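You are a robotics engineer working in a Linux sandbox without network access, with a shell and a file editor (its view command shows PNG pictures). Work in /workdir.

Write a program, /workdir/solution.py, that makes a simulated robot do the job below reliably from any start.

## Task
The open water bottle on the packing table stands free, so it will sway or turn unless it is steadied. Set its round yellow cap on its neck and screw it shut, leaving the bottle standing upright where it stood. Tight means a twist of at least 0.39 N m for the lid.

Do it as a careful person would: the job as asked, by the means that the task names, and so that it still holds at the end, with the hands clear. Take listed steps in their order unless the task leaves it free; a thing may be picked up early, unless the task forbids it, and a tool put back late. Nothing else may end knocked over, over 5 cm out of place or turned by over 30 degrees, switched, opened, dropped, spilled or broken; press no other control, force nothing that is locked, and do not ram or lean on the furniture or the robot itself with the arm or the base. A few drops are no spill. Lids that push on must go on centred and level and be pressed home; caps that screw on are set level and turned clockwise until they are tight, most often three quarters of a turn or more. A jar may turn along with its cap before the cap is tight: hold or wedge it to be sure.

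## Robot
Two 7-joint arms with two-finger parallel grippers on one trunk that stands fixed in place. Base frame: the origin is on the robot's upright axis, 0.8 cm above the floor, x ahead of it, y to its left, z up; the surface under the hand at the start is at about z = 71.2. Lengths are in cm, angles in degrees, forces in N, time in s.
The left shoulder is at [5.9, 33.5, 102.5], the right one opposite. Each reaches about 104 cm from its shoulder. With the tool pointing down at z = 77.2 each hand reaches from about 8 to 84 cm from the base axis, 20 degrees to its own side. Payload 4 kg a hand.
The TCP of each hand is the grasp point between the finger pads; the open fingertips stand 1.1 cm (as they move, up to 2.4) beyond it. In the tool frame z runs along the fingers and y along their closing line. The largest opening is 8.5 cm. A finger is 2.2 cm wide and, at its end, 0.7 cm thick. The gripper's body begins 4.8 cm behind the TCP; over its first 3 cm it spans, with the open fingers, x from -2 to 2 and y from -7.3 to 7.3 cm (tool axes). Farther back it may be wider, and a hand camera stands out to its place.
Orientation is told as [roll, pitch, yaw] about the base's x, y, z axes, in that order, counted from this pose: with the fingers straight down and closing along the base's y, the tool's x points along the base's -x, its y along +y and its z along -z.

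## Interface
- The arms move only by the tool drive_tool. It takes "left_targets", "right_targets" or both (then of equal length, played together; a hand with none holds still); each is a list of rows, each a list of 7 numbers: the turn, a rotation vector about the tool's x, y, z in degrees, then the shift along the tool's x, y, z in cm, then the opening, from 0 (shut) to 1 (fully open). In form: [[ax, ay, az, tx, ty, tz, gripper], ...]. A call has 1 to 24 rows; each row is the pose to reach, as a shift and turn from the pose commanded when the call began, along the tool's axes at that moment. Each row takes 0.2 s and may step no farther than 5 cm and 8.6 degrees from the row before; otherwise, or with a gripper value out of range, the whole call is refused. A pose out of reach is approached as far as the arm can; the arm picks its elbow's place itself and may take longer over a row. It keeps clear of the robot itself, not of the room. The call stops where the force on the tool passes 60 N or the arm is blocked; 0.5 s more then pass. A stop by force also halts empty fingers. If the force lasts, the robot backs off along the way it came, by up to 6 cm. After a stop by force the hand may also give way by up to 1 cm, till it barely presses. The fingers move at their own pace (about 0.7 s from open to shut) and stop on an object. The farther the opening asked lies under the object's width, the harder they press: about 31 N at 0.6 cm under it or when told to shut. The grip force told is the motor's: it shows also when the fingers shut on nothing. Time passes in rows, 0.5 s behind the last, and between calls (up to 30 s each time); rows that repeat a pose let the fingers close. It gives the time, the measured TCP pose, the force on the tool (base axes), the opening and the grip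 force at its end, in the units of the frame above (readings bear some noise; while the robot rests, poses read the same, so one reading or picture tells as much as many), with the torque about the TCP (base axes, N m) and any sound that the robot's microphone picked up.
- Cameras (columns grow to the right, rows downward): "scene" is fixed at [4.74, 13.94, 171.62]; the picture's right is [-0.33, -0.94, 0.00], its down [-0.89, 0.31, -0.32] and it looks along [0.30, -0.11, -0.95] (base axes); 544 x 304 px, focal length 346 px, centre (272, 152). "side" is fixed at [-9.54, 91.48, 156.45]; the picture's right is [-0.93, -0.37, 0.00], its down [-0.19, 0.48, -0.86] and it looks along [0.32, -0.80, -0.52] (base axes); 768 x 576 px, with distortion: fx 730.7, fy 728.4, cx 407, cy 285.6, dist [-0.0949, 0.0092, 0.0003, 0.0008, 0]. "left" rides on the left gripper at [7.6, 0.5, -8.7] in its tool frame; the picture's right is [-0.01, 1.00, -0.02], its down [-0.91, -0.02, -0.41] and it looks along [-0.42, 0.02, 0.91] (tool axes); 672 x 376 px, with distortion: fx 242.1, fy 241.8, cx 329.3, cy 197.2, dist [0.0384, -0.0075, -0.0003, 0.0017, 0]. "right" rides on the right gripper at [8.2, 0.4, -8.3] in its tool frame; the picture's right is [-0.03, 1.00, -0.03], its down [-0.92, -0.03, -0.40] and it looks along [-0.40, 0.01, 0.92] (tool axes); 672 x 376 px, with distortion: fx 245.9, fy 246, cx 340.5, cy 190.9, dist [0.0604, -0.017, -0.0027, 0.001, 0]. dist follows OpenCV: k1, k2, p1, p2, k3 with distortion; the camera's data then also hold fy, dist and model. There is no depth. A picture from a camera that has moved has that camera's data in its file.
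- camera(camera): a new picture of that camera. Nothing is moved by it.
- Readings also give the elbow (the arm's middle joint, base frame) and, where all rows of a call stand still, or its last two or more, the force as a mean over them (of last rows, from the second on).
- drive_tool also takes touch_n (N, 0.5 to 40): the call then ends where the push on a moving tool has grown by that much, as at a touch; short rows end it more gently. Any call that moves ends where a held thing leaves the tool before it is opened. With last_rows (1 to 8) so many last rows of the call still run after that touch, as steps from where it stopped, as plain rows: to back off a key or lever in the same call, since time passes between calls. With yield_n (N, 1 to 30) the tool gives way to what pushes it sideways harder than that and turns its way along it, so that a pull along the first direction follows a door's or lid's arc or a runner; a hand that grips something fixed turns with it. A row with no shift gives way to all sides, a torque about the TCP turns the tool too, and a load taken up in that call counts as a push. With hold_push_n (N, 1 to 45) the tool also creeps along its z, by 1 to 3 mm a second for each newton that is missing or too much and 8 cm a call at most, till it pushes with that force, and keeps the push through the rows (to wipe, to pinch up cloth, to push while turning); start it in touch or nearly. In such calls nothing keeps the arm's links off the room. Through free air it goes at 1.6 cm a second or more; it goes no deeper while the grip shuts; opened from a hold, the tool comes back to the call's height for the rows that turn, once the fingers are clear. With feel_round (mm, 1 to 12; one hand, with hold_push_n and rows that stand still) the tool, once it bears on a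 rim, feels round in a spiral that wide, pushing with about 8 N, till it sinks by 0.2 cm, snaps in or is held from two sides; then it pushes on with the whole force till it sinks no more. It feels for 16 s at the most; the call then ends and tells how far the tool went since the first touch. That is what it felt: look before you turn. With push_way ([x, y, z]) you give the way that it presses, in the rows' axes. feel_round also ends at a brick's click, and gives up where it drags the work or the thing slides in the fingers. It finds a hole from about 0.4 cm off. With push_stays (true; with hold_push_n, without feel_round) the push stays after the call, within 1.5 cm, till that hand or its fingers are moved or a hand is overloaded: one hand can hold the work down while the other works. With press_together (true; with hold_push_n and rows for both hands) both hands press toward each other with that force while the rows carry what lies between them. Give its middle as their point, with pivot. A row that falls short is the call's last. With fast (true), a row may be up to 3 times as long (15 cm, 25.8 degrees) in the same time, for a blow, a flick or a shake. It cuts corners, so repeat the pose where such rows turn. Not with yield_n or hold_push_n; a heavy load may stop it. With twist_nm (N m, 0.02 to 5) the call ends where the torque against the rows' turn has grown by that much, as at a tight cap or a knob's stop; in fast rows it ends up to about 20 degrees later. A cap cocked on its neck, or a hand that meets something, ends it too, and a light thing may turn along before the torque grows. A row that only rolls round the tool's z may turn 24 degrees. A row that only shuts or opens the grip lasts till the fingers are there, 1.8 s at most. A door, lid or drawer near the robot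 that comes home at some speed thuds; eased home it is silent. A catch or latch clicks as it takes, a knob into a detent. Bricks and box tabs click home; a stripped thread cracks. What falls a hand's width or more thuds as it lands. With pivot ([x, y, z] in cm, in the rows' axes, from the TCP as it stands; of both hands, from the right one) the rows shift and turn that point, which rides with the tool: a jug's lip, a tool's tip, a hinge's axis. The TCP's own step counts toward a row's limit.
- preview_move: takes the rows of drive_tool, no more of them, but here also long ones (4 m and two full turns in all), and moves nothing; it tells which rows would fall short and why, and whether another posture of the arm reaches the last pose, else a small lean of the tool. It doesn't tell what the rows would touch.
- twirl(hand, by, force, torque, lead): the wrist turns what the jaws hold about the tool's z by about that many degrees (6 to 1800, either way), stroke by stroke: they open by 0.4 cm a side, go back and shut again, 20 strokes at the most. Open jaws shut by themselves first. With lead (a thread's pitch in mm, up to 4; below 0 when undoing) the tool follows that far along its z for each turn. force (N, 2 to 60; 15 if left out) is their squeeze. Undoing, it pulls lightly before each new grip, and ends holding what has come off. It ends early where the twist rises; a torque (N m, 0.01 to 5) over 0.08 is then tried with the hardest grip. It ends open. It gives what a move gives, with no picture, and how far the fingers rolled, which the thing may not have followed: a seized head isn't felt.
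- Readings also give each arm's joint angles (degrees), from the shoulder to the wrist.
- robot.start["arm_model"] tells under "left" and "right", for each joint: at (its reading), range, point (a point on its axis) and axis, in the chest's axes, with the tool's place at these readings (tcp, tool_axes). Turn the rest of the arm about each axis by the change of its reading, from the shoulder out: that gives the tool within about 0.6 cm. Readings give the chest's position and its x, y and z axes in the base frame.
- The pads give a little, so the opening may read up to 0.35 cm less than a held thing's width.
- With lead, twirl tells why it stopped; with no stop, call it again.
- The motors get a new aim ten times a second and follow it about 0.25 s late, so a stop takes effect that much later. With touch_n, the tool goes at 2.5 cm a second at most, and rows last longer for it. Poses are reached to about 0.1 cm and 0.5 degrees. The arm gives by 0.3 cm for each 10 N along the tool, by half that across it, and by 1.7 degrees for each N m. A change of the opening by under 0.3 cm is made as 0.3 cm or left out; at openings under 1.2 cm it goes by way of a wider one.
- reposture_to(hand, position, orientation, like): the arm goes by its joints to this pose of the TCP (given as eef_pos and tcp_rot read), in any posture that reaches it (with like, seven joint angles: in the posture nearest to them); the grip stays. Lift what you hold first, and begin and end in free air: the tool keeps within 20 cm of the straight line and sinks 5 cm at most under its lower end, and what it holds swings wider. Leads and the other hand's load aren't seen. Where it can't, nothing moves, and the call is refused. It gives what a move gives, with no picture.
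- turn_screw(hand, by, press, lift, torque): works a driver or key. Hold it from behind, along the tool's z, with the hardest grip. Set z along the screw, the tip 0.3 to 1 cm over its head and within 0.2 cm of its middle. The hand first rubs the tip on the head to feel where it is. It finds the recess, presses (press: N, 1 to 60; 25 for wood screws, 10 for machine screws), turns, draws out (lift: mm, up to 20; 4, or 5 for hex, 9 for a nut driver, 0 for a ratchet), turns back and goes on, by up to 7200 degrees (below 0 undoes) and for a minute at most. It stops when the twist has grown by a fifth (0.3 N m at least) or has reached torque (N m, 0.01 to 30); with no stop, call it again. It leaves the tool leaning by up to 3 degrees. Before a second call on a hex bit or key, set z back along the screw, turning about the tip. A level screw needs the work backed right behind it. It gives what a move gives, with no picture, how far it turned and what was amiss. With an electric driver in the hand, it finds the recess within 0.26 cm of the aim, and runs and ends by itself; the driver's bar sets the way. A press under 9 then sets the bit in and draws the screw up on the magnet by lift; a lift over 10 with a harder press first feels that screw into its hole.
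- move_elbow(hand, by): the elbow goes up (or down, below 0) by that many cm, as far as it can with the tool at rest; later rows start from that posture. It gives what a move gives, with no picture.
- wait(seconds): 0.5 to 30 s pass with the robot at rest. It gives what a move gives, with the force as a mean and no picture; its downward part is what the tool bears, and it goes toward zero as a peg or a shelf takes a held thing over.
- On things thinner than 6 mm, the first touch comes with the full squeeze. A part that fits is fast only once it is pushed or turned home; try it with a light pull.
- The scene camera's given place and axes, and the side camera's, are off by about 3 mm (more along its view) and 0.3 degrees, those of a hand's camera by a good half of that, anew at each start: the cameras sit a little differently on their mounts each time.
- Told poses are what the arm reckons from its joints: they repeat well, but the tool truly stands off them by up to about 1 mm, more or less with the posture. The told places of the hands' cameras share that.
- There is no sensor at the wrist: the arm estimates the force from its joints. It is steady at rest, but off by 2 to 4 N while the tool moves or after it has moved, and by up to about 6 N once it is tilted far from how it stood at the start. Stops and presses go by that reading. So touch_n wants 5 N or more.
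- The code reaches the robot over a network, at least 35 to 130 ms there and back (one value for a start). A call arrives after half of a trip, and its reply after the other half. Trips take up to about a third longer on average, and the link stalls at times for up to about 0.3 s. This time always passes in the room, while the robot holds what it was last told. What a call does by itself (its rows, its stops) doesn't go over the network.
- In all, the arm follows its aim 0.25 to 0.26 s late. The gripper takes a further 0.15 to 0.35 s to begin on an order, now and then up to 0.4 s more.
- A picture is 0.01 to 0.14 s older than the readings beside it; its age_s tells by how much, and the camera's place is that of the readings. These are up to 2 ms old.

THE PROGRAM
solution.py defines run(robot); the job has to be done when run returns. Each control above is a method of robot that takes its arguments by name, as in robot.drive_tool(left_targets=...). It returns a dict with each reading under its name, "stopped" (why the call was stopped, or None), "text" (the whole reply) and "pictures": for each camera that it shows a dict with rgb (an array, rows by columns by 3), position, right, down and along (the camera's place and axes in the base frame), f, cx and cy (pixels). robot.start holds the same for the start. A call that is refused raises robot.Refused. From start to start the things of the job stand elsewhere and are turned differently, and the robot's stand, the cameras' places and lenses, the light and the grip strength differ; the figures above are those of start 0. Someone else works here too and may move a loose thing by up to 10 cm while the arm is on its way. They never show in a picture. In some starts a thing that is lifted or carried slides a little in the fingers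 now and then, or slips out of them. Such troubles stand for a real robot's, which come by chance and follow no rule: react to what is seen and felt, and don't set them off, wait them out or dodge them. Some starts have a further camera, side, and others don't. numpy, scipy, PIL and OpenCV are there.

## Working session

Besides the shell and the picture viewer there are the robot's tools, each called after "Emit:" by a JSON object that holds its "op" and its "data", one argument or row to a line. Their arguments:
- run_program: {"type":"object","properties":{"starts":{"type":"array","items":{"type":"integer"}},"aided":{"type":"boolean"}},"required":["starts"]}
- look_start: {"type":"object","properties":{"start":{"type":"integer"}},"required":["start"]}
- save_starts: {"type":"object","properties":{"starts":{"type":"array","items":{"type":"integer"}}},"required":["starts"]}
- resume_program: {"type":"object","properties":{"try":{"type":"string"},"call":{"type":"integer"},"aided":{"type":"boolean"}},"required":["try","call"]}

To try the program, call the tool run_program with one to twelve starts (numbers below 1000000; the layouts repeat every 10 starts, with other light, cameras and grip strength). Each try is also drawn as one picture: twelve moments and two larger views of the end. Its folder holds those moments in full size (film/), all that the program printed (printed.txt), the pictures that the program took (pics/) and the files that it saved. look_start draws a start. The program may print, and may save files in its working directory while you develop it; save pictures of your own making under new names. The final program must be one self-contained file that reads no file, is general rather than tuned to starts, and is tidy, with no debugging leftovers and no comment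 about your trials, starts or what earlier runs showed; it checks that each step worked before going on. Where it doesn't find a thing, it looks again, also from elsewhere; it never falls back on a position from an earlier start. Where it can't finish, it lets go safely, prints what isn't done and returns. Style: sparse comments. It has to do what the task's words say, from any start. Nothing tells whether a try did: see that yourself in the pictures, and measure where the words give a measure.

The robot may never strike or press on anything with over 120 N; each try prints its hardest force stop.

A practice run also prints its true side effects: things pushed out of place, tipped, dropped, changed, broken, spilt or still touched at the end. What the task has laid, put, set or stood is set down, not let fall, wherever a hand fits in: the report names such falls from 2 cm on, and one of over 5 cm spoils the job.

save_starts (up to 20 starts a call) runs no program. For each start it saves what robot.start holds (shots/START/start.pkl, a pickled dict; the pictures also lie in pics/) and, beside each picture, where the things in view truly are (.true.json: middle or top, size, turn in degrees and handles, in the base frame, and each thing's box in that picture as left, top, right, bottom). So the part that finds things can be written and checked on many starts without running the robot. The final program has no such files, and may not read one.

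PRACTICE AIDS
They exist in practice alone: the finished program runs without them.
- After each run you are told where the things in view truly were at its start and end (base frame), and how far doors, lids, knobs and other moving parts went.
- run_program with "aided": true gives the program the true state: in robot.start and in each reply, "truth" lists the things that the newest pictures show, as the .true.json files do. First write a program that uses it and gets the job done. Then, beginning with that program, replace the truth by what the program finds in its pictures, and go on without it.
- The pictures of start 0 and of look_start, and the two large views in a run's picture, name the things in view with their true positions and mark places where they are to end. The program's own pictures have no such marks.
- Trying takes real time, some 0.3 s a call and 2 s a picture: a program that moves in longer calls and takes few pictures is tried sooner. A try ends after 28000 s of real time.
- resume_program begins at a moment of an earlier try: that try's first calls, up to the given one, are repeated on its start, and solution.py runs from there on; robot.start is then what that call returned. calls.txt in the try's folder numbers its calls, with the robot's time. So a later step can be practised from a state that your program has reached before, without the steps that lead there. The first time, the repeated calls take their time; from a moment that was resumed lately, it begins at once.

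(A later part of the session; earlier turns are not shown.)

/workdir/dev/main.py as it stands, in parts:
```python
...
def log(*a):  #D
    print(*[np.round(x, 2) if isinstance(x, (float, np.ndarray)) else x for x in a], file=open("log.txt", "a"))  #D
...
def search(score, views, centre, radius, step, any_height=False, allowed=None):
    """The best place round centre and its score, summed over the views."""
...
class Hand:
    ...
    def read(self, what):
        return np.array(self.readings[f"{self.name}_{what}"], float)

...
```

Emit:
{"op": "run_program", "data": {
  "starts": [25,36,40,41,42,43,44,47,48,49],
  "aided": true
}}

```text
start 25: the program ran to its end; ended at 150 s after 117 calls; force stops 0; side effects: none; picture: runs/032_start25/film.png
truly, at the start (base frame, cm): water bottle middle [84.5, 14.2, 81.7], turned -31.0 degrees
truly, at the end (base frame, cm): water bottle middle [84.5, 14.2, 81.7], turned -41.0 degrees; lid middle [84.5, 14.2, 92.1], turned -141.0 degrees; sponge middle [95.1, 19.0, 72.7]; storage box rear latch middle [104.0, 2.9, 85.1], turned to 92.0 degrees (shut 0.0, open 120.0); card packing tray middle [106.9, 35.9, 74.1], turned 87.0 degrees; cotton swab middle [108.0, 14.2, 73.2], turned 102.0 degrees; cotton swab middle [108.7, 13.5, 73.9], turned 104.0 degrees; cotton swab middle [109.1, 13.6, 72.9], turned 84.0 degrees; cotton swab middle [110.1, 16.6, 72.4], turned 163.0 degrees; cotton swab middle [110.5, 13.2, 76.1], turned 112.0 degrees; cotton swab middle [110.3, 13.8, 73.4], turned 105.0 degrees; cotton swab middle [110.1, 14.6, 72.0], turned 87.0 degrees; cotton swab middle [110.3, 13.9, 72.8], turned -103.0 degrees; cotton swab middle [110.7, 12.0, 75.2], turned -78.0 degrees; cotton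 swab middle [111.7, 15.4, 73.6], turned -161.0 degrees; cotton swab middle [112.2, 16.3, 74.3], turned -133.0 degrees
truly, parts that move: storage box rear latch turns from 0 (shut) to 120 (open) degrees: 92 at the start, 92 to 92 on the way, 92 at the end

start 36: the program ran to its end; ended at 131 s after 102 calls; force stops 0; side effects: none; picture: runs/032_start36/film.png
truly, at the start (base frame, cm): water bottle middle [37.2, -4.0, 82.3], turned -140.0 degrees; storage box rear latch middle [60.0, 9.3, 85.7], turned to 92.0 degrees (shut 0.0, open 120.0); sponge middle [51.4, 23.4, 73.3]; spare zip bag middle [55.3, -0.7, 72.1]; spare zip bag middle [55.1, -1.3, 72.0]; spare zip bag middle [55.3, -0.6, 71.8]; spare zip bag middle [55.5, -0.9, 71.9]; spare zip bag middle [55.0, -1.5, 71.8]; cotton swab middle [68.0, 14.2, 76.5], turned 151.0 degrees; cotton swab middle [66.7, 19.5, 76.7], turned 111.0 degrees; spare zip bag middle [55.6, -1.0, 71.7]; cotton swab middle [67.6, 17.8, 76.4], turned 86.0 degrees; cotton swab middle [66.8, 18.3, 75.8], turned -79.0 degrees; cotton swab middle [67.5, 17.2, 75.8], turned 110.0 degrees; cotton swab middle [64.9, 19.8, 74.5], turned 103.0 degrees; cotton swab middle [66.9, 17.6, 74.9], turned 112.0 degrees
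truly, at the end (base frame, cm): water bottle middle [37.3, -4.1, 82.3], turned -139.0 degrees; lid middle [37.3, -4.1, 92.7], turned -120.0 degrees; spare zip bag middle [55.3, -0.7, 72.1]; spare zip bag middle [55.0, -1.5, 71.8]; spare zip bag middle [55.3, -0.6, 71.8]; storage box rear latch middle [60.0, 9.3, 85.7], turned to 92.0 degrees (shut 0.0, open 120.0); spare zip bag middle [55.1, -1.3, 72.0]; spare zip bag middle [55.5, -0.9, 71.9]; spare zip bag middle [55.6, -1.0, 71.7]; sponge middle [51.4, 23.4, 73.3]; cotton swab pack middle [63.3, -14.5, 76.2], turned 84.0 degrees; cotton swab pack middle [63.7, -14.2, 74.4], turned 84.0 degrees; cotton swab pack middle [61.8, -21.2, 78.0], turned 84.0 degrees; cotton swab pack middle [65.6, -13.3, 72.6], turned 84.0 degrees; cotton swab pack middle [63.9, -21.0, 76.2], turned 85.0 degrees; cotton swab pack middle [64.6, -20.6, 74.4], turned 86.0 degrees
truly, parts that move: storage box rear latch turns from 0 (shut) to 120 (open) degrees: 92 at the start, 92 to 92 on the way, 92 at the end

start 40: the program ran to its end; ended at 132 s after 104 calls; force stops 0; side effects: none; picture: runs/032_start40/film.png
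truly, at the start (base frame, cm): water bottle middle [26.2, 12.2, 82.0], turned 163.0 degrees; cotton swab pack middle [60.7, -11.6, 77.6], turned 90.0 degrees; lid middle [45.8, -10.4, 72.0], turned 139.0 degrees; cotton swab pack middle [61.4, -4.7, 75.8], turned 90.0 degrees; cotton swab pack middle [62.8, -11.2, 75.8], turned 91.0 degrees; storage box rear latch middle [55.5, 18.5, 85.3], turned to 92.0 degrees (shut 0.0, open 120.0); cotton swab pack middle [62.1, -17.5, 75.8], turned 93.0 degrees; cotton swab pack middle [61.8, -4.4, 74.0], turned 90.0 degrees; cotton swab pack middle [63.4, -10.6, 74.0], turned 92.0 degrees; cotton swab pack middle [63.4, -16.8, 74.0], turned 93.0 degrees; spare zip bag middle [51.7, 7.3, 71.5]; cotton swab pack middle [62.0, -23.6, 75.8], turned 93.0 degrees; spare zip bag middle [51.8, 7.5, 71.6]; spare zip bag middle [52.0, 8.1, 71.7]; spare zip bag middle [52.2, 7.9, 71.6]; spare zip bag middle [52.3, 7.8, 71.4]
truly, at the end (base frame, cm): water bottle middle [26.2, 12.2, 82.0], turned 163.0 degrees; lid middle [26.2, 12.2, 92.4], turned -124.0 degrees; spare zip bag middle [52.0, 8.1, 71.7]; spare zip bag middle [51.9, 8.2, 71.4]; spare zip bag middle [51.7, 7.3, 71.5]; spare zip bag middle [51.8, 7.5, 71.6]; spare zip bag middle [52.2, 7.9, 71.6]; spare zip bag middle [52.3, 7.8, 71.4]
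truly, parts that move: storage box rear latch turns from 0 (shut) to 120 (open) degrees: 92 at the start, 92 to 92 on the way, 92 at the end

start 41: the program ran to its end; ended at 131 s after 104 calls; force stops 0; side effects: none; picture: runs/032_start41/film.png
truly, at the start (base frame, cm): water bottle middle [34.2, 18.3, 83.5], turned -6.0 degrees; storage box rear latch middle [64.7, 5.3, 86.8], turned to 92.0 degrees (shut 0.0, open 120.0); sponge middle [58.1, 18.4, 74.5]; lid middle [44.7, -19.5, 73.5], turned 47.0 degrees
truly, at the end (base frame, cm): water bottle middle [34.2, 18.8, 83.5], turned -15.0 degrees; lid middle [34.2, 18.8, 93.9], turned 142.0 degrees; sponge middle [58.1, 18.4, 74.5]; storage box rear latch middle [64.7, 5.3, 86.8], turned to 92.0 degrees (shut 0.0, open 120.0); card packing tray middle [67.5, 37.0, 75.9], turned 104.0 degrees; cotton swab middle [69.0, 16.5, 74.9], turned 101.0 degrees; cotton swab middle [69.7, 15.8, 75.7], turned 103.0 degrees; cotton swab middle [70.0, 15.9, 74.6], turned 83.0 degrees; cotton swab middle [71.4, 15.5, 77.8], turned 111.0 degrees; cotton swab middle [71.1, 18.9, 74.2], turned 162.0 degrees; spare zip bag middle [60.0, -4.7, 73.2]; spare zip bag middle [59.9, -4.6, 72.9]; spare zip bag middle [59.8, -5.2, 73.1]; spare zip bag middle [59.7, -5.4, 73.0]; spare zip bag middle [60.2, -4.9, 73.1]; spare zip bag middle [60.3, -5.0, 72.9]
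truly, parts that move: storage box rear latch turns from 0 (shut) to 120 (open) degrees: 92 at the start, 92 to 92 on the way, 92 at the end

start 42: the program ran to its end; ended at 125 s after 102 calls; force stops 0; side effects: none; picture: runs/032_start42/film.png
truly, at the start (base frame, cm): water bottle middle [38.2, 30.0, 83.4], turned -159.0 degrees; storage box rear latch middle [61.4, 12.2, 86.7], turned to 92.0 degrees (shut 0.0, open 120.0); sponge middle [52.3, 31.5, 74.4]; lid middle [40.9, -9.2, 73.4], turned 51.0 degrees; card packing tray middle [64.7, 45.1, 75.7], turned 87.0 degrees; spare zip bag middle [56.5, 1.4, 72.9]; spare zip bag middle [56.6, 1.6, 73.0]; spare zip bag middle [56.9, 2.2, 73.1]
truly, at the end (base frame, cm): water bottle middle [38.4, 30.1, 83.4], turned -157.0 degrees; lid middle [38.4, 30.1, 93.7], turned 140.0 degrees; sponge middle [52.3, 31.5, 74.4]; storage box rear latch middle [61.4, 12.2, 86.7], turned to 92.0 degrees (shut 0.0, open 120.0); card packing tray middle [64.7, 45.1, 75.7], turned 87.0 degrees; cotton swab middle [65.6, 23.4, 74.8], turned 101.0 degrees; cotton swab middle [66.3, 22.7, 75.5], turned 103.0 degrees; cotton swab middle [68.0, 22.4, 77.7], turned 112.0 degrees; cotton swab middle [66.6, 22.8, 74.5], turned 83.0 degrees; cotton swab middle [68.2, 21.2, 76.9], turned -78.0 degrees; cotton swab middle [69.0, 20.8, 77.4], turned 87.0 degrees; cotton swab middle [67.8, 23.0, 75.1], turned 105.0 degrees; cotton swab middle [67.6, 25.9, 74.0], turned 162.0 degrees; cotton swab middle [68.9, 20.2, 76.9], turned 110.0 degrees; cotton swab middle [68.3, 20.6, 76.0], turned 113.0 degrees; cotton swab middle [67.8, 23.2, 74.4], turned -103.0 degrees
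truly, parts that move: storage box rear latch turns from 0 (shut) to 120 (open) degrees: 92 at the start, 92 to 92 on the way, 92 at the end

start 43: the program ran to its end; ended at 138 s after 105 calls; force stops 0; side effects: none; picture: runs/032_start43/film.png
truly, at the start (base frame, cm): water bottle middle [53.8, 15.4, 81.9], turned -174.0 degrees; lid middle [66.2, -15.8, 71.9], turned 114.0 degrees
truly, at the end (base frame, cm): water bottle middle [53.7, 15.4, 81.9], turned -176.0 degrees; lid middle [53.7, 15.4, 92.3], turned -155.0 degrees; sponge middle [69.1, 29.5, 72.9]; storage box rear latch middle [79.3, 16.3, 85.3], turned to 92.0 degrees (shut 0.0, open 120.0); cotton swab middle [81.5, 28.1, 73.4], turned 111.0 degrees; cotton swab middle [82.3, 27.5, 74.1], turned 113.0 degrees; cotton swab middle [82.7, 27.6, 73.1], turned 93.0 degrees; spare zip bag middle [76.5, 5.6, 71.7]; spare zip bag middle [76.4, 5.7, 71.4]; spare zip bag middle [76.4, 5.0, 71.6]; spare zip bag middle [76.3, 4.8, 71.4]; spare zip bag middle [76.7, 5.5, 71.5]; cotton swab middle [84.1, 27.5, 76.3], turned 121.0 degrees; spare zip bag middle [76.9, 5.4, 71.3]; cotton swab middle [83.2, 30.8, 72.6], turned 172.0 degrees; cotton swab middle [83.8, 28.0, 73.6], turned 114.0 degrees
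truly, parts that move: storage box rear latch turns from 0 (shut) to 120 (open) degrees: 92 at the start, 92 to 92 on the way, 92 at the end

start 44: the program ran to its end; ended at 155 s after 93 calls; force stops 0; side effects: none; picture: runs/032_start44/film.png
truly, at the start (base frame, cm): water bottle middle [50.1, 17.3, 82.4], turned 15.0 degrees; storage box rear latch middle [62.8, 10.7, 85.8], turned to 92.0 degrees (shut 0.0, open 120.0); lid middle [38.9, -13.3, 72.4], turned 33.0 degrees; cotton swab pack middle [64.3, -19.8, 78.1], turned 83.0 degrees; cotton swab pack middle [64.2, -13.0, 76.3], turned 89.0 degrees; cotton swab pack middle [64.6, -12.7, 74.5], turned 89.0 degrees; spare zip bag middle [57.7, 0.0, 71.9]; spare zip bag middle [57.8, 0.2, 72.1]; spare zip bag middle [58.1, 0.7, 72.1]; spare zip bag middle [58.2, 0.5, 72.0]; cotton swab pack middle [66.5, -19.6, 76.3], turned 84.0 degrees; spare zip bag middle [58.0, 0.9, 71.9]; spare zip bag middle [58.3, 0.4, 71.8]; cotton swab pack middle [65.1, -25.8, 76.3], turned 86.0 degrees; cotton swab pack middle [67.1, -19.2, 74.5], turned 86.0 degrees; cotton swab pack middle [66.4, -11.7, 72.7], turned 89.0 degrees
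truly, at the end (base frame, cm): water bottle middle [50.1, 17.4, 82.4], turned 14.0 degrees; sponge middle [57.4, 26.4, 73.4]; cotton swab middle [67.1, 21.9, 73.8], turned 100.0 degrees; storage box rear latch middle [62.8, 10.7, 85.8], turned to 92.0 degrees (shut 0.0, open 120.0); cotton swab middle [67.8, 21.2, 74.6], turned 102.0 degrees; lid middle [38.9, -13.2, 72.4], turned 34.0 degrees; cotton swab middle [68.1, 21.3, 73.6], turned 83.0 degrees; cotton swab middle [69.5, 20.8, 76.8], turned 111.0 degrees; cotton swab middle [69.2, 24.3, 73.1], turned 161.0 degrees; cotton swab middle [69.3, 21.4, 74.1], turned 104.0 degrees; cotton swab middle [69.2, 22.3, 72.7], turned 85.0 degrees; cotton swab middle [69.3, 21.6, 73.5], turned -104.0 degrees; cotton swab middle [69.7, 19.7, 75.9], turned -79.0 degrees; cotton swab middle [69.8, 19.0, 75.0], turned 112.0 degrees; cotton swab middle [70.8, 23.0, 74.3], turned -162.0 degrees; cotton swab middle [70.5, 19.2, 76.5], turned 86.0 degrees
truly, parts that move: storage box rear latch turns from 0 (shut) to 120 (open) degrees: 92 at the start, 92 to 92 on the way, 92 at the end
Not done: the cap isn't screwed tight, because the cap doesn't go onto the neck.

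start 47: the program ran to its end; ended at 145 s after 114 calls; force stops 0; side effects: none; picture: runs/032_start47/film.png
truly, at the start (base frame, cm): water bottle middle [72.1, 8.0, 83.0], turned -121.0 degrees
truly, at the end (base frame, cm): water bottle middle [72.0, 7.9, 83.0], turned -131.0 degrees; lid middle [72.0, 7.9, 93.4], turned -179.0 degrees; sponge middle [81.5, 31.1, 74.0]; storage box rear latch middle [91.9, 16.4, 86.4], turned to 92.0 degrees (shut 0.0, open 120.0); spare zip bag middle [88.8, 5.8, 72.7]; spare zip bag middle [88.7, 5.9, 72.5]; spare zip bag middle [88.5, 5.0, 72.5]; spare zip bag middle [88.6, 5.2, 72.7]; spare zip bag middle [89.0, 5.6, 72.6]; spare zip bag middle [89.1, 5.5, 72.4]; cotton swab middle [94.5, 28.1, 74.4], turned 109.0 degrees; cotton swab middle [95.3, 27.5, 75.2], turned 111.0 degrees; cotton swab middle [95.7, 27.6, 74.2], turned 91.0 degrees; cotton swab middle [97.1, 27.4, 77.4], turned 119.0 degrees; cotton swab middle [97.4, 26.3, 76.5], turned -71.0 degrees; cotton swab middle [97.6, 25.6, 75.6], turned 121.0 degrees
truly, parts that move: storage box rear latch turns from 0 (shut) to 120 (open) degrees: 92 at the start, 92 to 92 on the way, 92 at the end

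start 48: the program ran to its end; ended at 130 s after 102 calls; force stops 0; side effects: none; picture: runs/032_start48/film.png
truly, at the start (base frame, cm): water bottle middle [47.7, 5.2, 82.5], turned -152.0 degrees; storage box rear latch middle [62.6, 22.6, 85.8], turned to 92.0 degrees (shut 0.0, open 120.0); sponge middle [51.6, 43.1, 73.5]; cotton swab middle [68.0, 33.5, 76.8], turned 118.0 degrees; cotton swab middle [69.2, 31.9, 76.5], turned 93.0 degrees; cotton swab middle [68.3, 32.3, 76.0], turned -72.0 degrees; cotton swab middle [70.0, 28.4, 76.7], turned 158.0 degrees; cotton swab middle [66.2, 33.6, 74.6], turned 110.0 degrees; cotton swab middle [69.1, 31.3, 76.0], turned 116.0 degrees; cotton swab middle [65.5, 34.2, 73.9], turned 108.0 degrees; cotton swab middle [68.5, 31.6, 75.1], turned 119.0 degrees; cotton swab middle [70.5, 32.6, 76.4], turned 149.0 degrees; cotton swab middle [70.7, 32.3, 76.1], turned -104.0 degrees; cotton swab middle [66.6, 33.7, 73.6], turned 90.0 degrees; cotton swab middle [70.2, 30.8, 75.5], turned -137.0 degrees; cotton swab middle [70.9, 30.5, 75.9], turned 103.0 degrees
truly, at the end (base frame, cm): water bottle middle [47.8, 5.3, 82.5], turned -151.0 degrees; lid middle [47.8, 5.3, 92.9], turned -161.0 degrees; spare zip bag middle [59.2, 12.1, 72.2]; spare zip bag middle [58.9, 11.3, 72.0]; spare zip bag middle [59.1, 12.2, 71.9]; spare zip bag middle [59.0, 11.5, 72.1]; spare zip bag middle [59.4, 11.9, 72.1]; storage box rear latch middle [62.6, 22.6, 85.8], turned to 92.0 degrees (shut 0.0, open 120.0); spare zip bag middle [59.5, 11.8, 71.9]; cotton swab middle [69.3, 26.0, 73.5], turned 115.0 degrees; cotton swab middle [70.4, 24.0, 74.8], turned 105.0 degrees; cotton swab middle [66.2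, 33.6, 74.6], turned 110.0 degrees; cotton swab middle [70.5, 25.4, 74.4], turned 82.0 degrees; cotton swab middle [71.0, 24.3, 75.1], turned 148.0 degrees; cotton swab middle [65.5, 34.2, 73.9], turned 108.0 degrees; cotton swab middle [70.0, 28.4, 76.7], turned 158.0 degrees
truly, parts that move: storage box rear latch turns from 0 (shut) to 120 (open) degrees: 92 at the start, 92 to 92 on the way, 92 at the end

start 49: the program ran to its end; ended at 164 s after 124 calls; force stops 0; side effects: none; picture: runs/032_start49/film.png
truly, at the start (base frame, cm): water bottle middle [68.2, 7.2, 83.0], turned 65.0 degrees
truly, at the end (base frame, cm): water bottle middle [68.2, 7.6, 83.0], turned 62.0 degrees; lid middle [68.2, 7.6, 93.4], turned 145.0 degrees; sponge middle [86.9, 30.3, 74.0]; storage box rear latch middle [97.3, 13.2, 86.3], turned to 92.0 degrees (shut 0.0, open 120.0); spare zip bag middle [94.6, 2.6, 72.7]; spare zip bag middle [94.4, 2.7, 72.5]; spare zip bag middle [94.3, 1.7, 72.5]; spare zip bag middle [94.4, 2.0, 72.6]; spare zip bag middle [94.8, 2.4, 72.6]; spare zip bag middle [94.9, 2.3, 72.4]; cotton swab middle [99.5, 25.0, 74.4], turned 111.0 degrees; cotton swab middle [100.3, 24.4, 75.2], turned 113.0 degrees; cotton swab middle [100.7, 24.6, 74.1], turned 93.0 degrees; cotton swab middle [102.1, 24.4, 77.3], turned 121.0 degrees; cotton swab middle [101.8, 25.0, 74.7], turned 114.0 degrees; cotton swab middle [102.5, 23.3, 76.5], turned -69.0 degrees
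truly, parts that move: storage box rear latch turns from 0 (shut) to 120 (open) degrees: 92 at the start, 92 to 92 on the way, 92 at the end
```

```bash
cd /workdir; grep -v '^    ' runs/032_start44/log.txt | cut -c1-200; grep -n -A32 '^ring' runs/032_start44/log.txt | head -50 | cut -c1-220
```

```text
posture 6.9 right [ 50.06 -20.01 112.01] [  2.4  -1.1  -2.7 104.2 -22.7  48.2  40.8] None
posture 20.6 left [ 42.01  46.05 112.96] [ -53.3   32.5    0.9   82.9  130.9 -114.   -46.8] None
pic 1 left hold_bottle [([50.1, 17.3, 82.4], 15.0, 0), ([38.9, -13.3, 72.4], 33.0, 0)]
pic 2 left look_all [([50.1, 17.3, 82.4], 15.0, 0), ([38.9, -13.3, 72.4], 33.0, 0)]
pic 3 right look_all [([50.1, 17.3, 82.4], 15.0, 0), ([38.9, -13.3, 72.4], 33.0, 0)]
pic 4 scene look_all [([50.1, 17.3, 82.4], 15.0, 0), ([38.9, -13.3, 72.4], 33.0, 0)]
pic 5 left find_bottle [([50.1, 17.3, 82.4], 15.0, 0), ([38.9, -13.3, 72.4], 33.0, 0)]
find_bottle [50.27 17.33 92.1 ] 2.526537 [50.43 17.5  92.1 ] 0.8544542
pic 6 left approach_bottle [([50.1, 17.3, 82.4], 15.0, 0)]
approach 17 [50.48 17.37 91.88] 0.9261215
pic 7 left approach_bottle [([50.1, 17.3, 82.4], 15.0, 0)]
approach 10 [50.35 17.47 91.92] 0.97252744
pic 8 left approach_bottle [([50.1, 17.3, 82.4], 15.0, 0)]
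approach 5 [50.29 17.45 91.89] 0.8310407
pic 9 left look_all [([50.3, 17.3, 82.5], 15.0, 1)]
pic 10 right look_all [([50.3, 17.3, 82.5], 15.0, 1)]
pic 11 scene look_all [([50.3, 17.3, 82.5], 15.0, 1)]
find_cap [ 39.   -13.2   72.54] 2.2657852
plan [ 3.51 20.49 31.52  2.  ] 31.52
pic 12 right sight_cap [([50.3, 17.3, 82.5], 15.0, 1)]
sight [ 38.65 -13.07  72.54] 0.82801557 1.51
pic 13 right sight_cap [([50.3, 17.3, 82.5], 15.0, 1), ([38.9, -13.3, 72.4], 33.0, 0)]
sight [ 38.82 -13.16  72.54] 0.84352297 1.51
pic 14 right sight_cap [([50.3, 17.3, 82.5], 15.0, 0), ([38.9, -13.3, 72.4], 33.0, 0)]
sight [ 38.85 -13.25  72.54] 0.8269358 1.52
cap [ 38.95 -13.18  72.79] 0.02
sees_higher 0.45
pic 15 right sight_cap [([50.3, 17.3, 82.5], 15.0, 0), ([38.9, -13.3, 72.4], 33.0, 0)]
sight [ 39.02 -13.2   72.79] 0.79164815 1.47
pic 16 right sight_cap [([50.3, 17.3, 82.5], 15.0, 0), ([38.8, -13.1, 72.4], 33.0, 0)]
sight [ 38.91 -13.04  72.79] 0.71004754 1.48
pic 17 right sight_neck [([50.3, 17.3, 82.5], 15.0, 0), ([47.3, 10.5, 95.5], 15.0, 0)]
pic 18 right sight_neck [([50.3, 17.3, 82.5], 15.0, 0), ([44.3, 22.2, 95.6], 15.0, 0)]
ring [50.2  17.39 91.65] 0.02 [0.77 0.8 ] [-0.09 -0.06 -0.24]
held [ 0.02 -0.    0.  ] 1.47
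seat [0.04 0.07 1.11] True
felt [0.28 0.29 0.45]
seat [0.01 0.   1.09] True
felt [ 0.33 -0.14  0.49]
pic 19 right sight_neck [([50.2, 17.4, 82.5], 13.0, 1), ([48.5, 10.1, 95.5], 27.0, 1)]
pic 20 right sight_neck [([50.2, 17.4, 82.5], 13.0, 1), ([43.7, 21.1, 95.4], 26.0, 1)]
ring [50.17 17.31 91.67] 0.02 [0.77 0.77] [-0.12 -0.14 -0.22]
held [ 0.02 -0.    0.  ] 1.47
seat [-0.01  0.1   1.02] True
felt [ 0.31 -0.05  0.35]
seat [0.03 0.07 1.  ] True
felt [ 0.18 -0.08  0.36]
pic 21 right sight_neck [([50.2, 17.3, 82.5], 12.0, 1), ([49.9, 9.9, 95.5], 38.0, 1)]
pic 22 right sight_neck [([50.2, 17.3, 82.5], 12.0, 1), ([43.1, 19.8, 95.6], 38.0, 1)]
ring [50.08 17.19 91.65] 0.02 [0.78 0.76] [-0.22 -0.25 -0.24]
held [0.02 0.02 0.  ] 1.48
seat [0.02 0.06 1.09] True
felt [0.34 0.19 0.41]
seat [0.01 0.   1.08] True
felt [0.38 0.27 0.42]
57:ring [50.2  17.39 91.65] 0.02 [0.77 0.8 ] [-0.09 -0.06 -0.24]
58-held [ 0.02 -0.    0.  ] 1.47
59-    60.9 r [50.07 17.28 96.41] e 0.07 o 3.12 28.9 [47, 56, -7, 33, 7, 90, -37] 
60-    61.7 r [50.16 17.15 95.63] e 0.13 o 3.12 28.5 [47, 55, -7, 36, 7, 88, -37] 
61-    62.5 r [50.13 17.31 95.62] e 0.05 o 3.12 28.6 [47, 56, -7, 34, 7, 89, -37] 
62-    64.2 r [50.15 17.34 95.58] e 2.01 o 3.12 28.1 [47, 56, -7, 34, 7, 89, -37] stopped in row 6 (right hand): the force on the tool changed by as muc
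63-seat [0.04 0.07 1.11] True
64-    72.9 r [50.39 17.56 94.92] e 0.74 o 3.12 28.9 [48, 57, -6, 32, 7, 90, -37] stopped in row 2 (right hand): it sank and bears again, or is held fro
65-felt [0.28 0.29 0.45]
66-    73.7 r [50.1  17.23 95.81] e 0.17 o 3.12 28.2 [48, 56, -6, 34, 7, 89, -37] 
67-    74.5 r [50.15 17.27 95.58] e 0.07 o 3.12 28.3 [48, 56, -6, 34, 7, 89, -37] 
68-    75.3 r [50.16 17.25 95.58] e 0.08 o 3.12 28.4 [47, 56, -7, 34, 6, 89, -37] 
69-    76.1 r [50.05 17.29 95.57] e 0.09 o 3.12 29.2 [48, 55, -6, 35, 7, 88, -37] 
70-    77.0 r [50.05 17.3  95.65] e 0.07 o 3.12 28.3 [48, 55, -6, 35, 7, 88, -37] 
71-    78.8 r [50.12 17.27 95.56] e 1.99 o 3.12 28.5 [47, 55, -6, 35, 6, 88, -37] stopped in row 6 (right hand): the force on the tool changed by as muc
72-seat [0.01 0.   1.09] True
73-    84.7 r [50.44 17.13 94.96] e 0.69 o 3.12 28.7 [47, 56, -7, 34, 6, 89, -37] stopped in row 2 (right hand): it sank and bears again, or is held fro
74-felt [ 0.33 -0.14  0.49]
75-    86.2 r [50.48 17.15 96.93] e 0.05 o 3.12 28.7 [47, 56, -6, 31, 6, 92, -36] 
76-    87.5 r [48.56 10.06 97.44] e 0.12 o 3.12 28.8 [42, 43, -9, 57, 8, 79, -25] 
77-pic 19 right sight_neck [([50.2, 17.4, 82.5], 13.0, 1), ([48.5, 10.1, 95.5], 27.0, 1)]
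78-    89.3 r [43.81 21.09 97.34] e 0.14 o 3.12 28.2 [53, 53, -8, 36, 7, 89, -34] 
79-pic 20 right sight_neck [([50.2, 17.4, 82.5], 13.0, 1), ([43.7, 21.1, 95.4], 26.0, 1)]
80:ring [50.17 17.31 91.67] 0.02 [0.77 0.77] [-0.12 -0.14 -0.22]
81-held [ 0.02 -0.    0.  ] 1.47
82-    90.7 r [50.09 17.19 96.55] e 0.07 o 3.12 28.6 [47, 55, -8, 33, 7, 90, -27] 
83-    91.5 r [50.18 17.08 95.75] e 0.07 o 3.12 28.3 [47, 55, -8, 35, 7, 88, -27] 
84-    92.3 r [50.11 17.18 95.78] e 0.06 o 3.12 28.8 [47, 55, -8, 35, 7, 88, -26] 
85-    94.3 r [50.13 17.24 95.6 ] e 1.93 o 3.12 29.0 [47, 55, -8, 36, 7, 88, -27] stopped in row 7 (right hand): the force on the tool changed by as muc
86-seat [-0.01  0.1   1.02] True
87-    100.2 r [50.45 17.09 94.93] e 0.76 o 3.12 28.9 [46, 56, -8, 36, 7, 87, -26] stopped in row 2 (right hand): it sank and bears again, or is held fro
88-felt [ 0.31 -0.05  0.35]
89-    101.2 r [50.11 17.16 95.69] e 0.07 o 3.12 28.5 [47, 55, -8, 36, 7, 88, -27] 
90-    103.0 r [50.17 17.21 95.58] e 1.91 o 3.12 28.3 [47, 55, -8, 36, 7, 88, -27] stopped in row 6 (right hand): the force on the tool changed by as muc
91-seat [0.03 0.07 1.  ] True
92-    109.3 r [50.32 17.06 94.94] e 0.67 o 3.12 28.2 [46, 55, -8, 37, 7, 86, -27] stopped in row 2 (right hand): it sank and bears again, or is held fro
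93-felt [ 0.18 -0.08  0.36]
94-    110.7 r [50.33 17.03 96.96] e 0.04 o 3.12 28.7 [47, 55, -8, 33, 7, 90, -26] 
95-    112.0 r [50.    9.95 97.36] e 0.03 o 3.12 28.7 [40, 45, -10, 53, 8, 81, -14] 
96-pic 21 right sight_neck [([50.2, 17.3, 82.5], 12.0, 1), ([49.9, 9.9, 95.5], 38.0, 1)]
97-    113.5 r [43.16 19.78 97.39] e 0.03 o 3.12 28.1 [52, 50, -10, 43, 8, 86, -24] 
98-pic 22 right sight_neck [([50.2, 17.3, 82.5], 12.0, 1), ([43.1, 19.8, 95.6], 38.0, 1)]
99:ring [50.08 17.19 91.65] 0.02 [0.78 0.76] [-0.22 -0.25 -0.24]
100-held [0.02 0.02 0.  ] 1.48
101-    115.0 r [50.05 17.04 96.4 ] e 0.09 o 3.12 28.7 [46, 55, -9, 35, 8, 89, -16] 
102-    115.9 r [50.06 16.98 95.71] e 0.07 o 3.12 28.5 [46, 55, -9, 36, 8, 87, -17] 
103-    117.7 r [50.09 17.08 95.58] e 2.0 o 3.12 28.5 [46, 55, -9, 36, 8, 87, -17] stopped in row 6 (right hand): the force on the tool changed by as muc
104-seat [0.02 0.06 1.09] True
105-    123.2 r [50.41 17.21 94.9 ] e 0.76 o 3.12 28.5 [46, 56, -9, 35, 8, 88, -16] stopped in row 2 (right hand): it sank and bears again, or is held fro
106-felt [0.34 0.19 0.41]
```

```bash
cd /workdir; cat > dev/summ.py <<'E'
import sys,glob,re
for d in sorted(glob.glob(f'runs/{sys.argv[1]}_start*')):
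    L=open(d+'/log.txt').read().splitlines()
    print('==',d, open(d+'/printed.txt').read().strip())
    tw=[l.split() for l in L if l.startswith('twist')]
    for l in L:
        if re.match(r'(refused|RETRY|sight failed|seat|felt|plan|held|axis|result|ring|sees|NOTE)',l): print('  ',re.sub(r'\s+',' ',l)[:130])
    if tw: print('   tw',' '.join(f'{float(t[1]):.0f}:{t[2]}' for t in tw if abs(float(t[2]))>0.13),'F',tw[-1][-1])
E
python dev/summ.py 032
```

```text
== runs/032_start25 
   plan [ 1.97 18.43 13.86 50. ] 13.86
   sees_higher -0.33
   ring [84.49 14.45 91.13] 0.01 [0.4 0.47] [-0.33 0.32 0.07]
   held [0.01 0.03 0. ] 1.61
   seat [-0.03 0.03 -0.22] True
   axis [84.54 14.27 92.44] first-seat [ 0.02 -0.04 0. ] bias [-0.04 0.13 0. ] head -3.89 dz [-0.07 0.06 -0.51]
   result [0.01 0. 0. ] 0.96343535 0.97193605
   tw 250:0.24 253:0.29 256:0.41 259:0.29 262:0.24 265:0.41 268:0.47 271:0.59 274:0.59 277:0.71 F 19.4
== runs/032_start36 
   plan [ 3.42 2.63 -0.73 0. ] 29.27
   sees_higher -0.0
   ring [37.23 -3.93 91.66] 0.0 [0.84 0.73] [0.01 0.22 0.07]
   held [-0.15 -0.02 0. ] 1.59
   seat [-0.07 0. -0.15] True
   axis [37.31 -4.1 92.97] first-seat [0.26 0.04 0. ] bias [0.17 0.21 0. ] head 8.15 dz [ 0.25 0.11 -0.21]
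   result [ 0.17 -0.04 0. ] 0.98156863 0.7806635
   tw 10:0.53 63:-0.18 250:0.29 253:0.35 256:0.47 259:0.53 262:0.65 F 14.3
== runs/032_start40 
   plan [ 3.57 19.32 30.19 0. ] 30.19
   sees_higher 0.06
   ring [26.27 12.28 91.42] 0.02 [0.77 0.72] [ 0. 0.03 -0.2 ]
   held [-0.02 0. 0. ] 1.53
   seat [0.05 0.01 0.1 ] True
   axis [26.27 12.15 92.73] first-seat [0.11 0.1 0. ] bias [0.1 0.22 0. ] head 31.0 dz [ 0.28 0.16 -0.08]
   result [ 0.1 -0.72 0.07] 0.8799938 0.9570772
   tw 250:0.29 253:0.35 256:0.47 259:0.53 262:0.53 265:0.59 268:0.71 F 15.4
== runs/032_start41 
   plan [ 3.57 29.39 19.92 0. ] 19.92
   sees_higher -0.36
   ring [34.32 18.24 92.44] 0.0 [0.74 0.59] [-0.08 -0.33 -0.57]
   held [ 0.02 -0.02 0. ] 1.54
   seat [0.02 0.02 0.03] True
   axis [34.57 18.29 93.75] first-seat [0.16 0.13 0. ] bias [-0.09 0.09 0. ] head 26.31 dz [ 0.12 -0.24 -0.02]
   result [0.07 0.39 0. ] 0.9466847 0.85377836
   tw 250:0.18 260:0.41 263:0.53 266:0.47 269:0.47 272:0.47 275:0.41 F 16.5
== runs/032_start42 
   plan [ 3.27 30.22 34.47 10. ] 34.47
   sees_higher -0.19
   ring [38.54 30.23 92.91] 0.02 [0.72 0.7 ] [0.05 0.22 0.19]
   held [ 0.03 -0.01 0. ] 1.59
   seat [-0.09 0.02 -0.41] True
   axis [38.65 30.16 94.22] first-seat [0.14 0.16 0. ] bias [0.03 0.23 0. ] head 27.83 dz [ 0.22 0.03 -0.36]
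   result [0.26 0.11 0.07] 0.8728435 0.83807135
   tw 250:0.24 253:0.29 256:0.41 259:0.47 262:0.59 265:0.59 268:0.65 F 16.0
== runs/032_start43 
   plan [ 3.45 23.82 16.43 4. ] 16.43
   sees_higher -0.02
   ring [54.15 15.51 90.99] 0.05 [0.62 0.62] [ 0.48 -0.17 -0.38]
   held [0.02 0.01 0. ] 1.47
   seat [ 0. -0.03 0.92] True
   felt [ 0.19 -0.21 0.24]
   axis [54.06 15.2 92.3 ] first-seat [ 0.08 -0.12 0. ] bias [0.17 0.19 0. ] head 10.83 dz [0.39 0.29 0.22]
   result [-0.17 -0.1 0. ] 0.97542083 0.93890125
   tw 250:0.18 260:0.47 263:0.59 266:0.59 269:0.65 F 17.4
== runs/032_start44 Not done: the cap isn't screwed tight, because the cap doesn't go onto the neck.
   plan [ 3.51 20.49 31.52 2. ] 31.52
   sees_higher 0.45
   ring [50.2 17.39 91.65] 0.02 [0.77 0.8 ] [-0.09 -0.06 -0.24]
   held [ 0.02 -0. 0. ] 1.47
   seat [0.04 0.07 1.11] True
   felt [0.28 0.29 0.45]
   seat [0.01 0. 1.09] True
   felt [ 0.33 -0.14 0.49]
   ring [50.17 17.31 91.67] 0.02 [0.77 0.77] [-0.12 -0.14 -0.22]
   held [ 0.02 -0. 0. ] 1.47
   seat [-0.01 0.1 1.02] True
   felt [ 0.31 -0.05 0.35]
   seat [0.03 0.07 1. ] True
   felt [ 0.18 -0.08 0.36]
   ring [50.08 17.19 91.65] 0.02 [0.78 0.76] [-0.22 -0.25 -0.24]
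   held [0.02 0.02 0. ] 1.48
   seat [0.02 0.06 1.09] True
   felt [0.34 0.19 0.41]
   seat [0.01 0. 1.08] True
   felt [0.38 0.27 0.42]
== runs/032_start47 
   plan [ 2.81 10.92 17.03 22. ] 17.03
   sees_higher 0.07
   ring [72.23 7.79 92.53] 0.06 [0.48 0.53] [ 0.36 -0.67 0. ]
   held [0.01 0.01 0. ] 1.53
   seat [ 0.02 0.02 -0.05] True
   axis [72.21 7.8 93.84] first-seat [0.01 0.03 0. ] bias [0.02 0.01 0. ] head -2.54 dz [-0.1 -0.11 -0.03]
   result [ 0. -0.26 -0.07] 0.9744858 0.9730719
   tw 250:0.18 260:0.41 263:0.53 266:0.47 269:0.29 272:0.24 275:0.24 F 18.6
== runs/032_start48 
   plan [ 3.37 2.63 -8.11 0. ] 31.89
   sees_higher -0.32
   ring [47.75 5.32 91.59] 0.02 [0.83 0.8 ] [-0.04 -0.04 0.08]
   held [0. 0.01 0. ] 1.56
   seat [-0.02 0.05 -0.06] True
   axis [47.85 5.3 92.9 ] first-seat [0.01 0.04 0. ] bias [-0.1 0.05 0. ] head 7.85 dz [ 0.04 0.11 -0.14]
   result [ 0.26 -0.01 0. ] 0.99131835 0.99921864
   tw 250:0.29 253:0.35 256:0.47 259:0.53 262:0.65 F 11.9
== runs/032_start49 
   plan [ 2.79 12.95 17.5 26. ] 17.5
   sees_higher 0.18
   ring [68.42 7.44 92.17] 0.01 [0.56 0.63] [ 0.19 0.09 -0.46]
   held [0.01 0.01 0. ] 1.49
   seat [0.03 0.01 0.97] True
   felt [ 0.39 -0. 0.34]
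   seat [ 0.02 -0.03 0.97] True
   felt [0.48 0.03 0.35]
   ring [68.66 7.52 92.14] 0.0 [0.58 0.64] [ 0.42 0.18 -0.49]
   held [-0.01 0.01 0. ] 1.49
   seat [ 0.02 -0.07 0.33] True
   axis [68.54 7.22 93.45] first-seat [-0.06 -0.04 0. ] bias [0.06 0.26 0. ] head -1.77 dz [0.32 0.19 0.26]
   result [ 0.07 0.42 -0.07] 0.9970371 0.9942139
   tw 250:0.23 253:0.35 256:0.35 259:0.47 262:0.53 265:0.53 268:0.53 271:0.47 274:0.53 F 17.8
```

```bash
cd /workdir; grep -A14 '^axis' runs/032_start36/log.txt | cut -c1-170; for s in 36 47 41 49 25; do echo == $s; grep '^twist' runs/032_start$s/log.txt | awk -v s=$s 's==36 && NR<16 || $2>=230'; grep '^pic' runs/032_start$s/log.txt | tail -2; done; python - <<'E'
import glob,re
for d in sorted(glob.glob('runs/032_*')):
    L=open(d+'/log.txt').read().splitlines()
    z=lambda l: float(re.search(r'\[(.*?)\]',l).group(1).split()[2])
    i=[k for k,l in enumerate(L) if l.startswith('sees_h')][0]; t=z(L[i-1])+.48
    print(d,[(l[:4],round(z(L[k-1])-t,2)) for k,l in enumerate(L) if l[:4] in('seat','felt')])
E
```

```text
axis [37.31 -4.1  92.97] first-seat [0.26 0.04 0.  ] bias [0.17 0.21 0.  ] head 8.15 dz [ 0.25  0.11 -0.21]
    72.2 r [37.41 -4.07 94.84] e 0.1 o 4.81 0.1 [31, 22, -16, 98, 6, 60, 30] 
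    73.6 r [37.35 -4.12 94.82] e 0.08 o 3.15 33.7 [31, 22, -16, 99, 6, 60, 30] 
    74.7 r [37.32 -4.1  94.81] e 0.04 o 3.15 33.8 [33, 22, -13, 99, 5, 60, 20] 
twist 10.0 0.53 -0.13 0.3 [-0.1  1.3 -0.3] 5.68 14.4
    75.5 r [37.34 -4.13 94.81] e 0.04 o 3.15 33.4 [33, 22, -13, 99, 5, 60, 18] 
twist 13.0 -0.06 -0.05 0.08 [-1.4  1.5 -0.7] 5.68 14.7
    76.6 r [37.34 -4.11 94.79] e 0.03 o 3.15 33.5 [35, 22, -10, 99, 4, 60, 9] 
twist 23.0 -0.0 -0.05 0.05 [-0.6  1.4 -0.8] 5.68 14.4
    77.8 r [37.32 -4.09 94.78] e 0.03 o 3.15 33.3 [36, 22, -8, 99, 3, 59, 0] 
twist 33.0 0.0 -0.1 -0.06 [0.6 0.  0.3] 5.68 14.8
    79.0 r [37.32 -4.1  94.77] e 0.01 o 3.15 33.8 [38, 22, -6, 99, 2, 59, -9] 
twist 43.0 -0.06 -0.03 -0.06 [0.7 0.8 0.1] 5.68 15.2
    80.1 r [37.35 -4.14 94.76] e 0.05 o 3.15 34.1 [39, 22, -4, 99, 1, 59, -18] 
twist 53.0 -0.06 -0.19 -0.25 [-2.1  1.5  0.4] 5.68 15.3
== 36
twist 10.0 0.53 -0.13 0.3 [-0.1  1.3 -0.3] 5.68 14.4
twist 13.0 -0.06 -0.05 0.08 [-1.4  1.5 -0.7] 5.68 14.7
twist 23.0 -0.0 -0.05 0.05 [-0.6  1.4 -0.8] 5.68 14.4
twist 33.0 0.0 -0.1 -0.06 [0.6 0.  0.3] 5.68 14.8
twist 43.0 -0.06 -0.03 -0.06 [0.7 0.8 0.1] 5.68 15.2
twist 53.0 -0.06 -0.19 -0.25 [-2.1  1.5  0.4] 5.68 15.3
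twist 63.0 -0.18 -0.09 -0.09 [-0.7  1.  -0.5] 5.68 14.2
twist 70.0 -0.06 -0.12 0.1 [-1.7  2.6 -0.7] 5.68 14.5
twist 80.0 -0.0 -0.13 0.06 [ 0.2  1.1 -1.3] 5.68 14.4
twist 90.0 0.06 -0.01 0.05 [-1.1 -0.2  1. ] 5.68 14.6
twist 100.0 0.06 -0.09 0.0 [ 0.6  0.7 -0.7] 5.68 14.6
twist 110.0 0.06 -0.07 -0.03 [ 1.  -0.4  0.4] 5.68 14.8
twist 120.0 0.06 -0.11 -0.03 [-0.7 -0.8  0.5] 5.68 15.0
twist 130.0 -0.0 -0.1 -0.01 [0.7 0.7 1. ] 5.68 14.3
twist 140.0 -0.0 -0.16 -0.03 [-0.8  0.5 -0.2] 5.68 14.6
twist 230.0 0.06 -0.04 0.14 [-0.4  0.5 -0.1] 5.68 14.3
twist 240.0 0.12 -0.06 0.12 [-0.2  0.  -0.2] 5.68 14.9
twist 250.0 0.29 0.06 -0.11 [-2.4  1.7 -1.3] 5.68 14.5
twist 253.0 0.35 0.24 -0.15 [ 0.   1.  -0.6] 5.68 14.7
twist 256.0 0.47 0.24 -0.25 [-1.3  1.3 -0.5] 5.68 14.7
twist 259.0 0.53 0.38 -0.35 [-1.   1.6  0.8] 5.68 15.0
twist 262.0 0.65 0.37 -0.4 [1.2 0.8 0. ] 5.68 14.3
pic 22 right sight_cap [([37.3, -4.1, 82.4], -139.0, 0), ([37.3, -4.1, 93.0], 138.0, 0)]
pic 23 left check_result [([37.3, -4.1, 82.3], -139.0, 0), ([37.3, -4.1, 92.7], -120.0, 0)]
== 47
twist 230.0 0.0 0.14 -0.03 [-1.8 -2.6  0.2] 5.8 17.4
twist 240.0 -0.06 0.16 0.17 [-1.3 -2.  -0.6] 5.8 17.3
twist 250.0 0.18 0.33 -0.13 [-1.2 -1.7  0.2] 5.8 17.6
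twist 260.0 0.41 0.65 -0.58 [-3.6 -1.7 -0.5] 5.85 17.2
twist 263.0 0.53 0.76 -0.71 [-3.5 -1.6  1.1] 5.85 17.3
twist 266.0 0.47 0.67 -0.56 [-3.1 -1.8 -0.6] 5.8 17.2
twist 269.0 0.29 0.51 -0.44 [-3.2 -2.1 -0.4] 5.8 19.4
twist 272.0 0.24 0.42 -0.58 [-2.8 -1.5 -0.2] 5.75 18.4
twist 275.0 0.24 0.4 -0.62 [-4.4 -1.7 -0.8] 5.75 18.6
pic 22 right sight_cap [([72.1, 7.8, 83.0], -121.0, 0), ([72.1, 7.8, 93.7], 92.0, 0)]
pic 23 left check_result [([72.0, 7.9, 83.0], -131.0, 0), ([72.0, 7.9, 93.4], -179.0, 0)]
== 41
twist 230.0 0.06 0.05 0.63 [-2.2 -1.3 -0.7] 5.6 15.0
twist 240.0 -0.0 0.17 0.5 [-1.2 -0.5 -0.6] 5.6 16.2
twist 250.0 0.18 0.41 0.26 [-1.9 -1.2  0. ] 5.6 16.4
twist 260.0 0.41 0.64 0.02 [-1.6 -0.6 -0.7] 5.63 15.8
twist 263.0 0.53 0.65 -0.06 [-1.1 -1.5 -1.1] 5.63 16.1
twist 266.0 0.47 0.62 0.08 [-1.4 -0.2 -1.1] 5.63 16.0
twist 269.0 0.47 0.58 0.17 [-1.8  0.   0.1] 5.63 16.4
twist 272.0 0.47 0.6 0.26 [-2.2  1.4 -0.3] 5.63 17.5
twist 275.0 0.41 0.4 0.35 [-2.   1.7 -0.3] 5.63 16.5
pic 20 right sight_cap [([34.5, 18.3, 83.5], -5.0, 0), ([34.5, 18.3, 94.2], 54.0, 0)]
pic 21 left check_result [([34.2, 18.8, 83.5], -15.0, 0), ([34.2, 18.8, 93.9], 142.0, 0)]
== 49
twist 230.0 -0.0 0.07 -0.07 [ 1.5 -1.  -0.9] 5.63 14.2
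twist 240.0 0.06 0.26 -0.22 [ 0.8 -1.9 -0.6] 5.63 14.6
twist 250.0 0.23 0.55 -0.4 [ 2.3 -2.1 -0.6] 5.63 13.8
twist 253.0 0.35 0.39 -0.4 [ 2.5 -1.6 -0.7] 5.63 14.5
twist 256.0 0.35 0.55 -0.42 [ 2.8 -1.6 -0.9] 5.63 14.1
twist 259.0 0.47 0.65 -0.53 [ 2.6 -2.1 -0.2] 5.63 14.7
twist 262.0 0.53 0.73 -0.64 [ 2.  -2.3 -1.2] 5.63 14.6
twist 265.0 0.53 0.72 -0.58 [ 2.7 -2.  -1. ] 5.7 15.8
twist 268.0 0.53 0.67 -0.71 [ 2.  -1.2 -0.4] 5.7 16.4
twist 271.0 0.47 0.45 -0.46 [-0.2  0.3  1.3] 5.73 17.4
twist 274.0 0.53 0.69 -0.77 [0.9 0.5 1. ] 5.73 17.8
pic 24 right sight_cap [([68.6, 7.1, 83.0], 70.0, 0), ([68.6, 7.2, 93.7], 55.0, 0)]
pic 25 left check_result [([68.2, 7.6, 83.0], 62.0, 0), ([68.2, 7.6, 93.4], 145.0, 0)]
== 25
twist 230.0 0.06 0.13 0.14 [ 2.4 -0.2  3.2] 5.68 23.0
twist 240.0 -0.0 0.37 0.29 [ 0.6 -2.9  2.5] 5.68 22.8
twist 250.0 0.24 0.25 0.06 [0.8 0.3 0.8] 5.68 23.0
twist 253.0 0.29 0.43 -0.24 [0.6 0.2 1. ] 5.68 22.6
twist 256.0 0.41 0.52 -0.35 [ 0.9 -0.6  0.7] 5.68 22.8
twist 259.0 0.29 0.49 -0.23 [ 1.3 -1.3  0.4] 5.68 21.8
twist 262.0 0.24 0.23 -0.12 [-3.1  1.3  0.6] 5.64 21.1
twist 265.0 0.41 0.58 -0.27 [-2.3  0.4  0.7] 5.61 19.7
twist 268.0 0.47 0.63 -0.3 [-1.1  1.3  1.3] 5.61 19.5
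twist 271.0 0.59 0.81 -0.21 [-0.5  1.8  0.7] 5.61 19.2
twist 274.0 0.59 0.94 -0.19 [ 0.2  0.  -0.4] 5.61 19.1
twist 277.0 0.71 0.82 -0.35 [-1.2  0.4  1.4] 5.61 19.4
pic 22 right sight_cap [([84.6, 14.2, 81.8], -32.0, 0), ([84.6, 14.2, 92.4], 131.0, 0)]
pic 23 left check_result [([84.5, 14.2, 81.7], -41.0, 0), ([84.5, 14.2, 92.1], -141.0, 0)]
runs/032_start25 [('seat', 20.63)]
runs/032_start36 [('seat', 20.43)]
runs/032_start40 [('seat', 20.57)]
runs/032_start41 [('seat', 20.62)]
runs/032_start42 [('seat', 20.62)]
runs/032_start43 [('seat', 21.29), ('felt', 20.61)]
runs/032_start44 [('seat', 21.35), ('felt', 20.69), ('seat', 21.33), ('felt', 20.73), ('seat', 21.37), ('felt', 20.7), ('seat', 21.35), ('felt', 20.71), ('seat', 21.35), ('felt', 20.67), ('seat', 21.34), ('felt', 20.68)]
runs/032_start47 [('seat', 20.68)]
runs/032_start48 [('seat', 20.63)]
runs/032_start49 [('seat', 21.24), ('felt', 20.61), ('seat', 21.24), ('felt', 20.62), ('seat', 20.61)]
```

```bash
cd /workdir; for s in 47 41 25; do grep -B1 '^twist 2[234]0' runs/032_start$s/log.txt | cut -c1-60; done; tail -28 runs/032_start47/calls.txt | cut -c1-90;  tail -22 runs/032_start41/calls.txt | cut -c1-60
```

```text
    122.7 r [71.87  7.62 95.66] e 0.02 o 3.15 35.6 [33, 55, 
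twist 220.0 0.0 0.13 0.14 [-1.7 -1.6  0.6] 5.8 17.0
    123.8 r [71.86  7.67 95.65] e 0.02 o 3.15 35.7 [36, 55, 
twist 230.0 0.0 0.14 -0.03 [-1.8 -2.6  0.2] 5.8 17.4
    125.0 r [71.88  7.71 95.65] e 0.04 o 3.15 36.0 [38, 56, 
twist 240.0 -0.06 0.16 0.17 [-1.3 -2.  -0.6] 5.8 17.3
    115.9 r [34.54 18.25 95.74] e 0.05 o 3.11 33.1 [50, 44, 
twist 220.0 0.0 0.14 0.53 [-1.3  0.6 -0.3] 5.6 15.9
    117.1 r [34.54 18.3  95.73] e 0.04 o 3.11 33.4 [51, 44, 
twist 230.0 0.06 0.05 0.63 [-2.2 -1.3 -0.7] 5.6 15.0
    118.2 r [34.5  18.25 95.71] e 0.07 o 3.11 33.5 [52, 44, 
twist 240.0 -0.0 0.17 0.5 [-1.2 -0.5 -0.6] 5.6 16.2
    124.7 r [83.56 13.58 94.48] e 0.01 o 3.16 44.7 [28, 61, 
twist 220.0 0.06 0.05 0.22 [-0.2  0.1  2.9] 5.68 23.0
    125.8 r [83.45 13.75 94.45] e 0.02 o 3.16 44.8 [37, 61, 
twist 230.0 0.06 0.13 0.14 [ 2.4 -0.2  3.2] 5.68 23.0
    127.0 r [83.4  14.01 94.44] e 0.07 o 3.16 44.9 [44, 63, 
twist 240.0 -0.0 0.37 0.29 [ 0.6 -2.9  2.5] 5.68 22.8
87 114.1 s drive_tool
88 115.2 s drive_tool
89 116.4 s drive_tool
90 118.5 s drive_tool
91 119.2 s drive_tool
92 120.4 s drive_tool
93 121.5 s drive_tool
94 122.7 s drive_tool
95 123.8 s drive_tool
96 125.0 s drive_tool
97 126.1 s drive_tool
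98 127.2 s drive_tool
99 129.5 s drive_tool
100 130.2 s drive_tool
101 131.0 s drive_tool
102 132.6 s drive_tool
103 133.8 s drive_tool
104 134.5 s drive_tool
105 135.2 s drive_tool
106 136.5 s drive_tool
107 137.2 s drive_tool
108 138.0 s drive_tool
109 139.3 s drive_tool
110 140.4 s drive_tool
111 141.3 s drive_tool
112 142.7 s drive_tool
113 144.8 s drive_tool
114 144.8 s camera
83 107.6 s drive_tool
84 108.8 s drive_tool
85 110.0 s drive_tool
86 112.8 s drive_tool
87 113.5 s drive_tool
88 114.7 s drive_tool
89 115.9 s drive_tool
90 117.1 s drive_tool
91 118.2 s drive_tool
92 119.4 s drive_tool
93 120.7 s drive_tool
94 121.5 s drive_tool
95 122.3 s drive_tool
96 123.0 s drive_tool
97 123.8 s drive_tool
98 124.6 s drive_tool
99 125.8 s drive_tool
100 126.8 s drive_tool
101 127.5 s drive_tool
102 128.9 s drive_tool
103 131.1 s drive_tool
104 131.2 s camera
```

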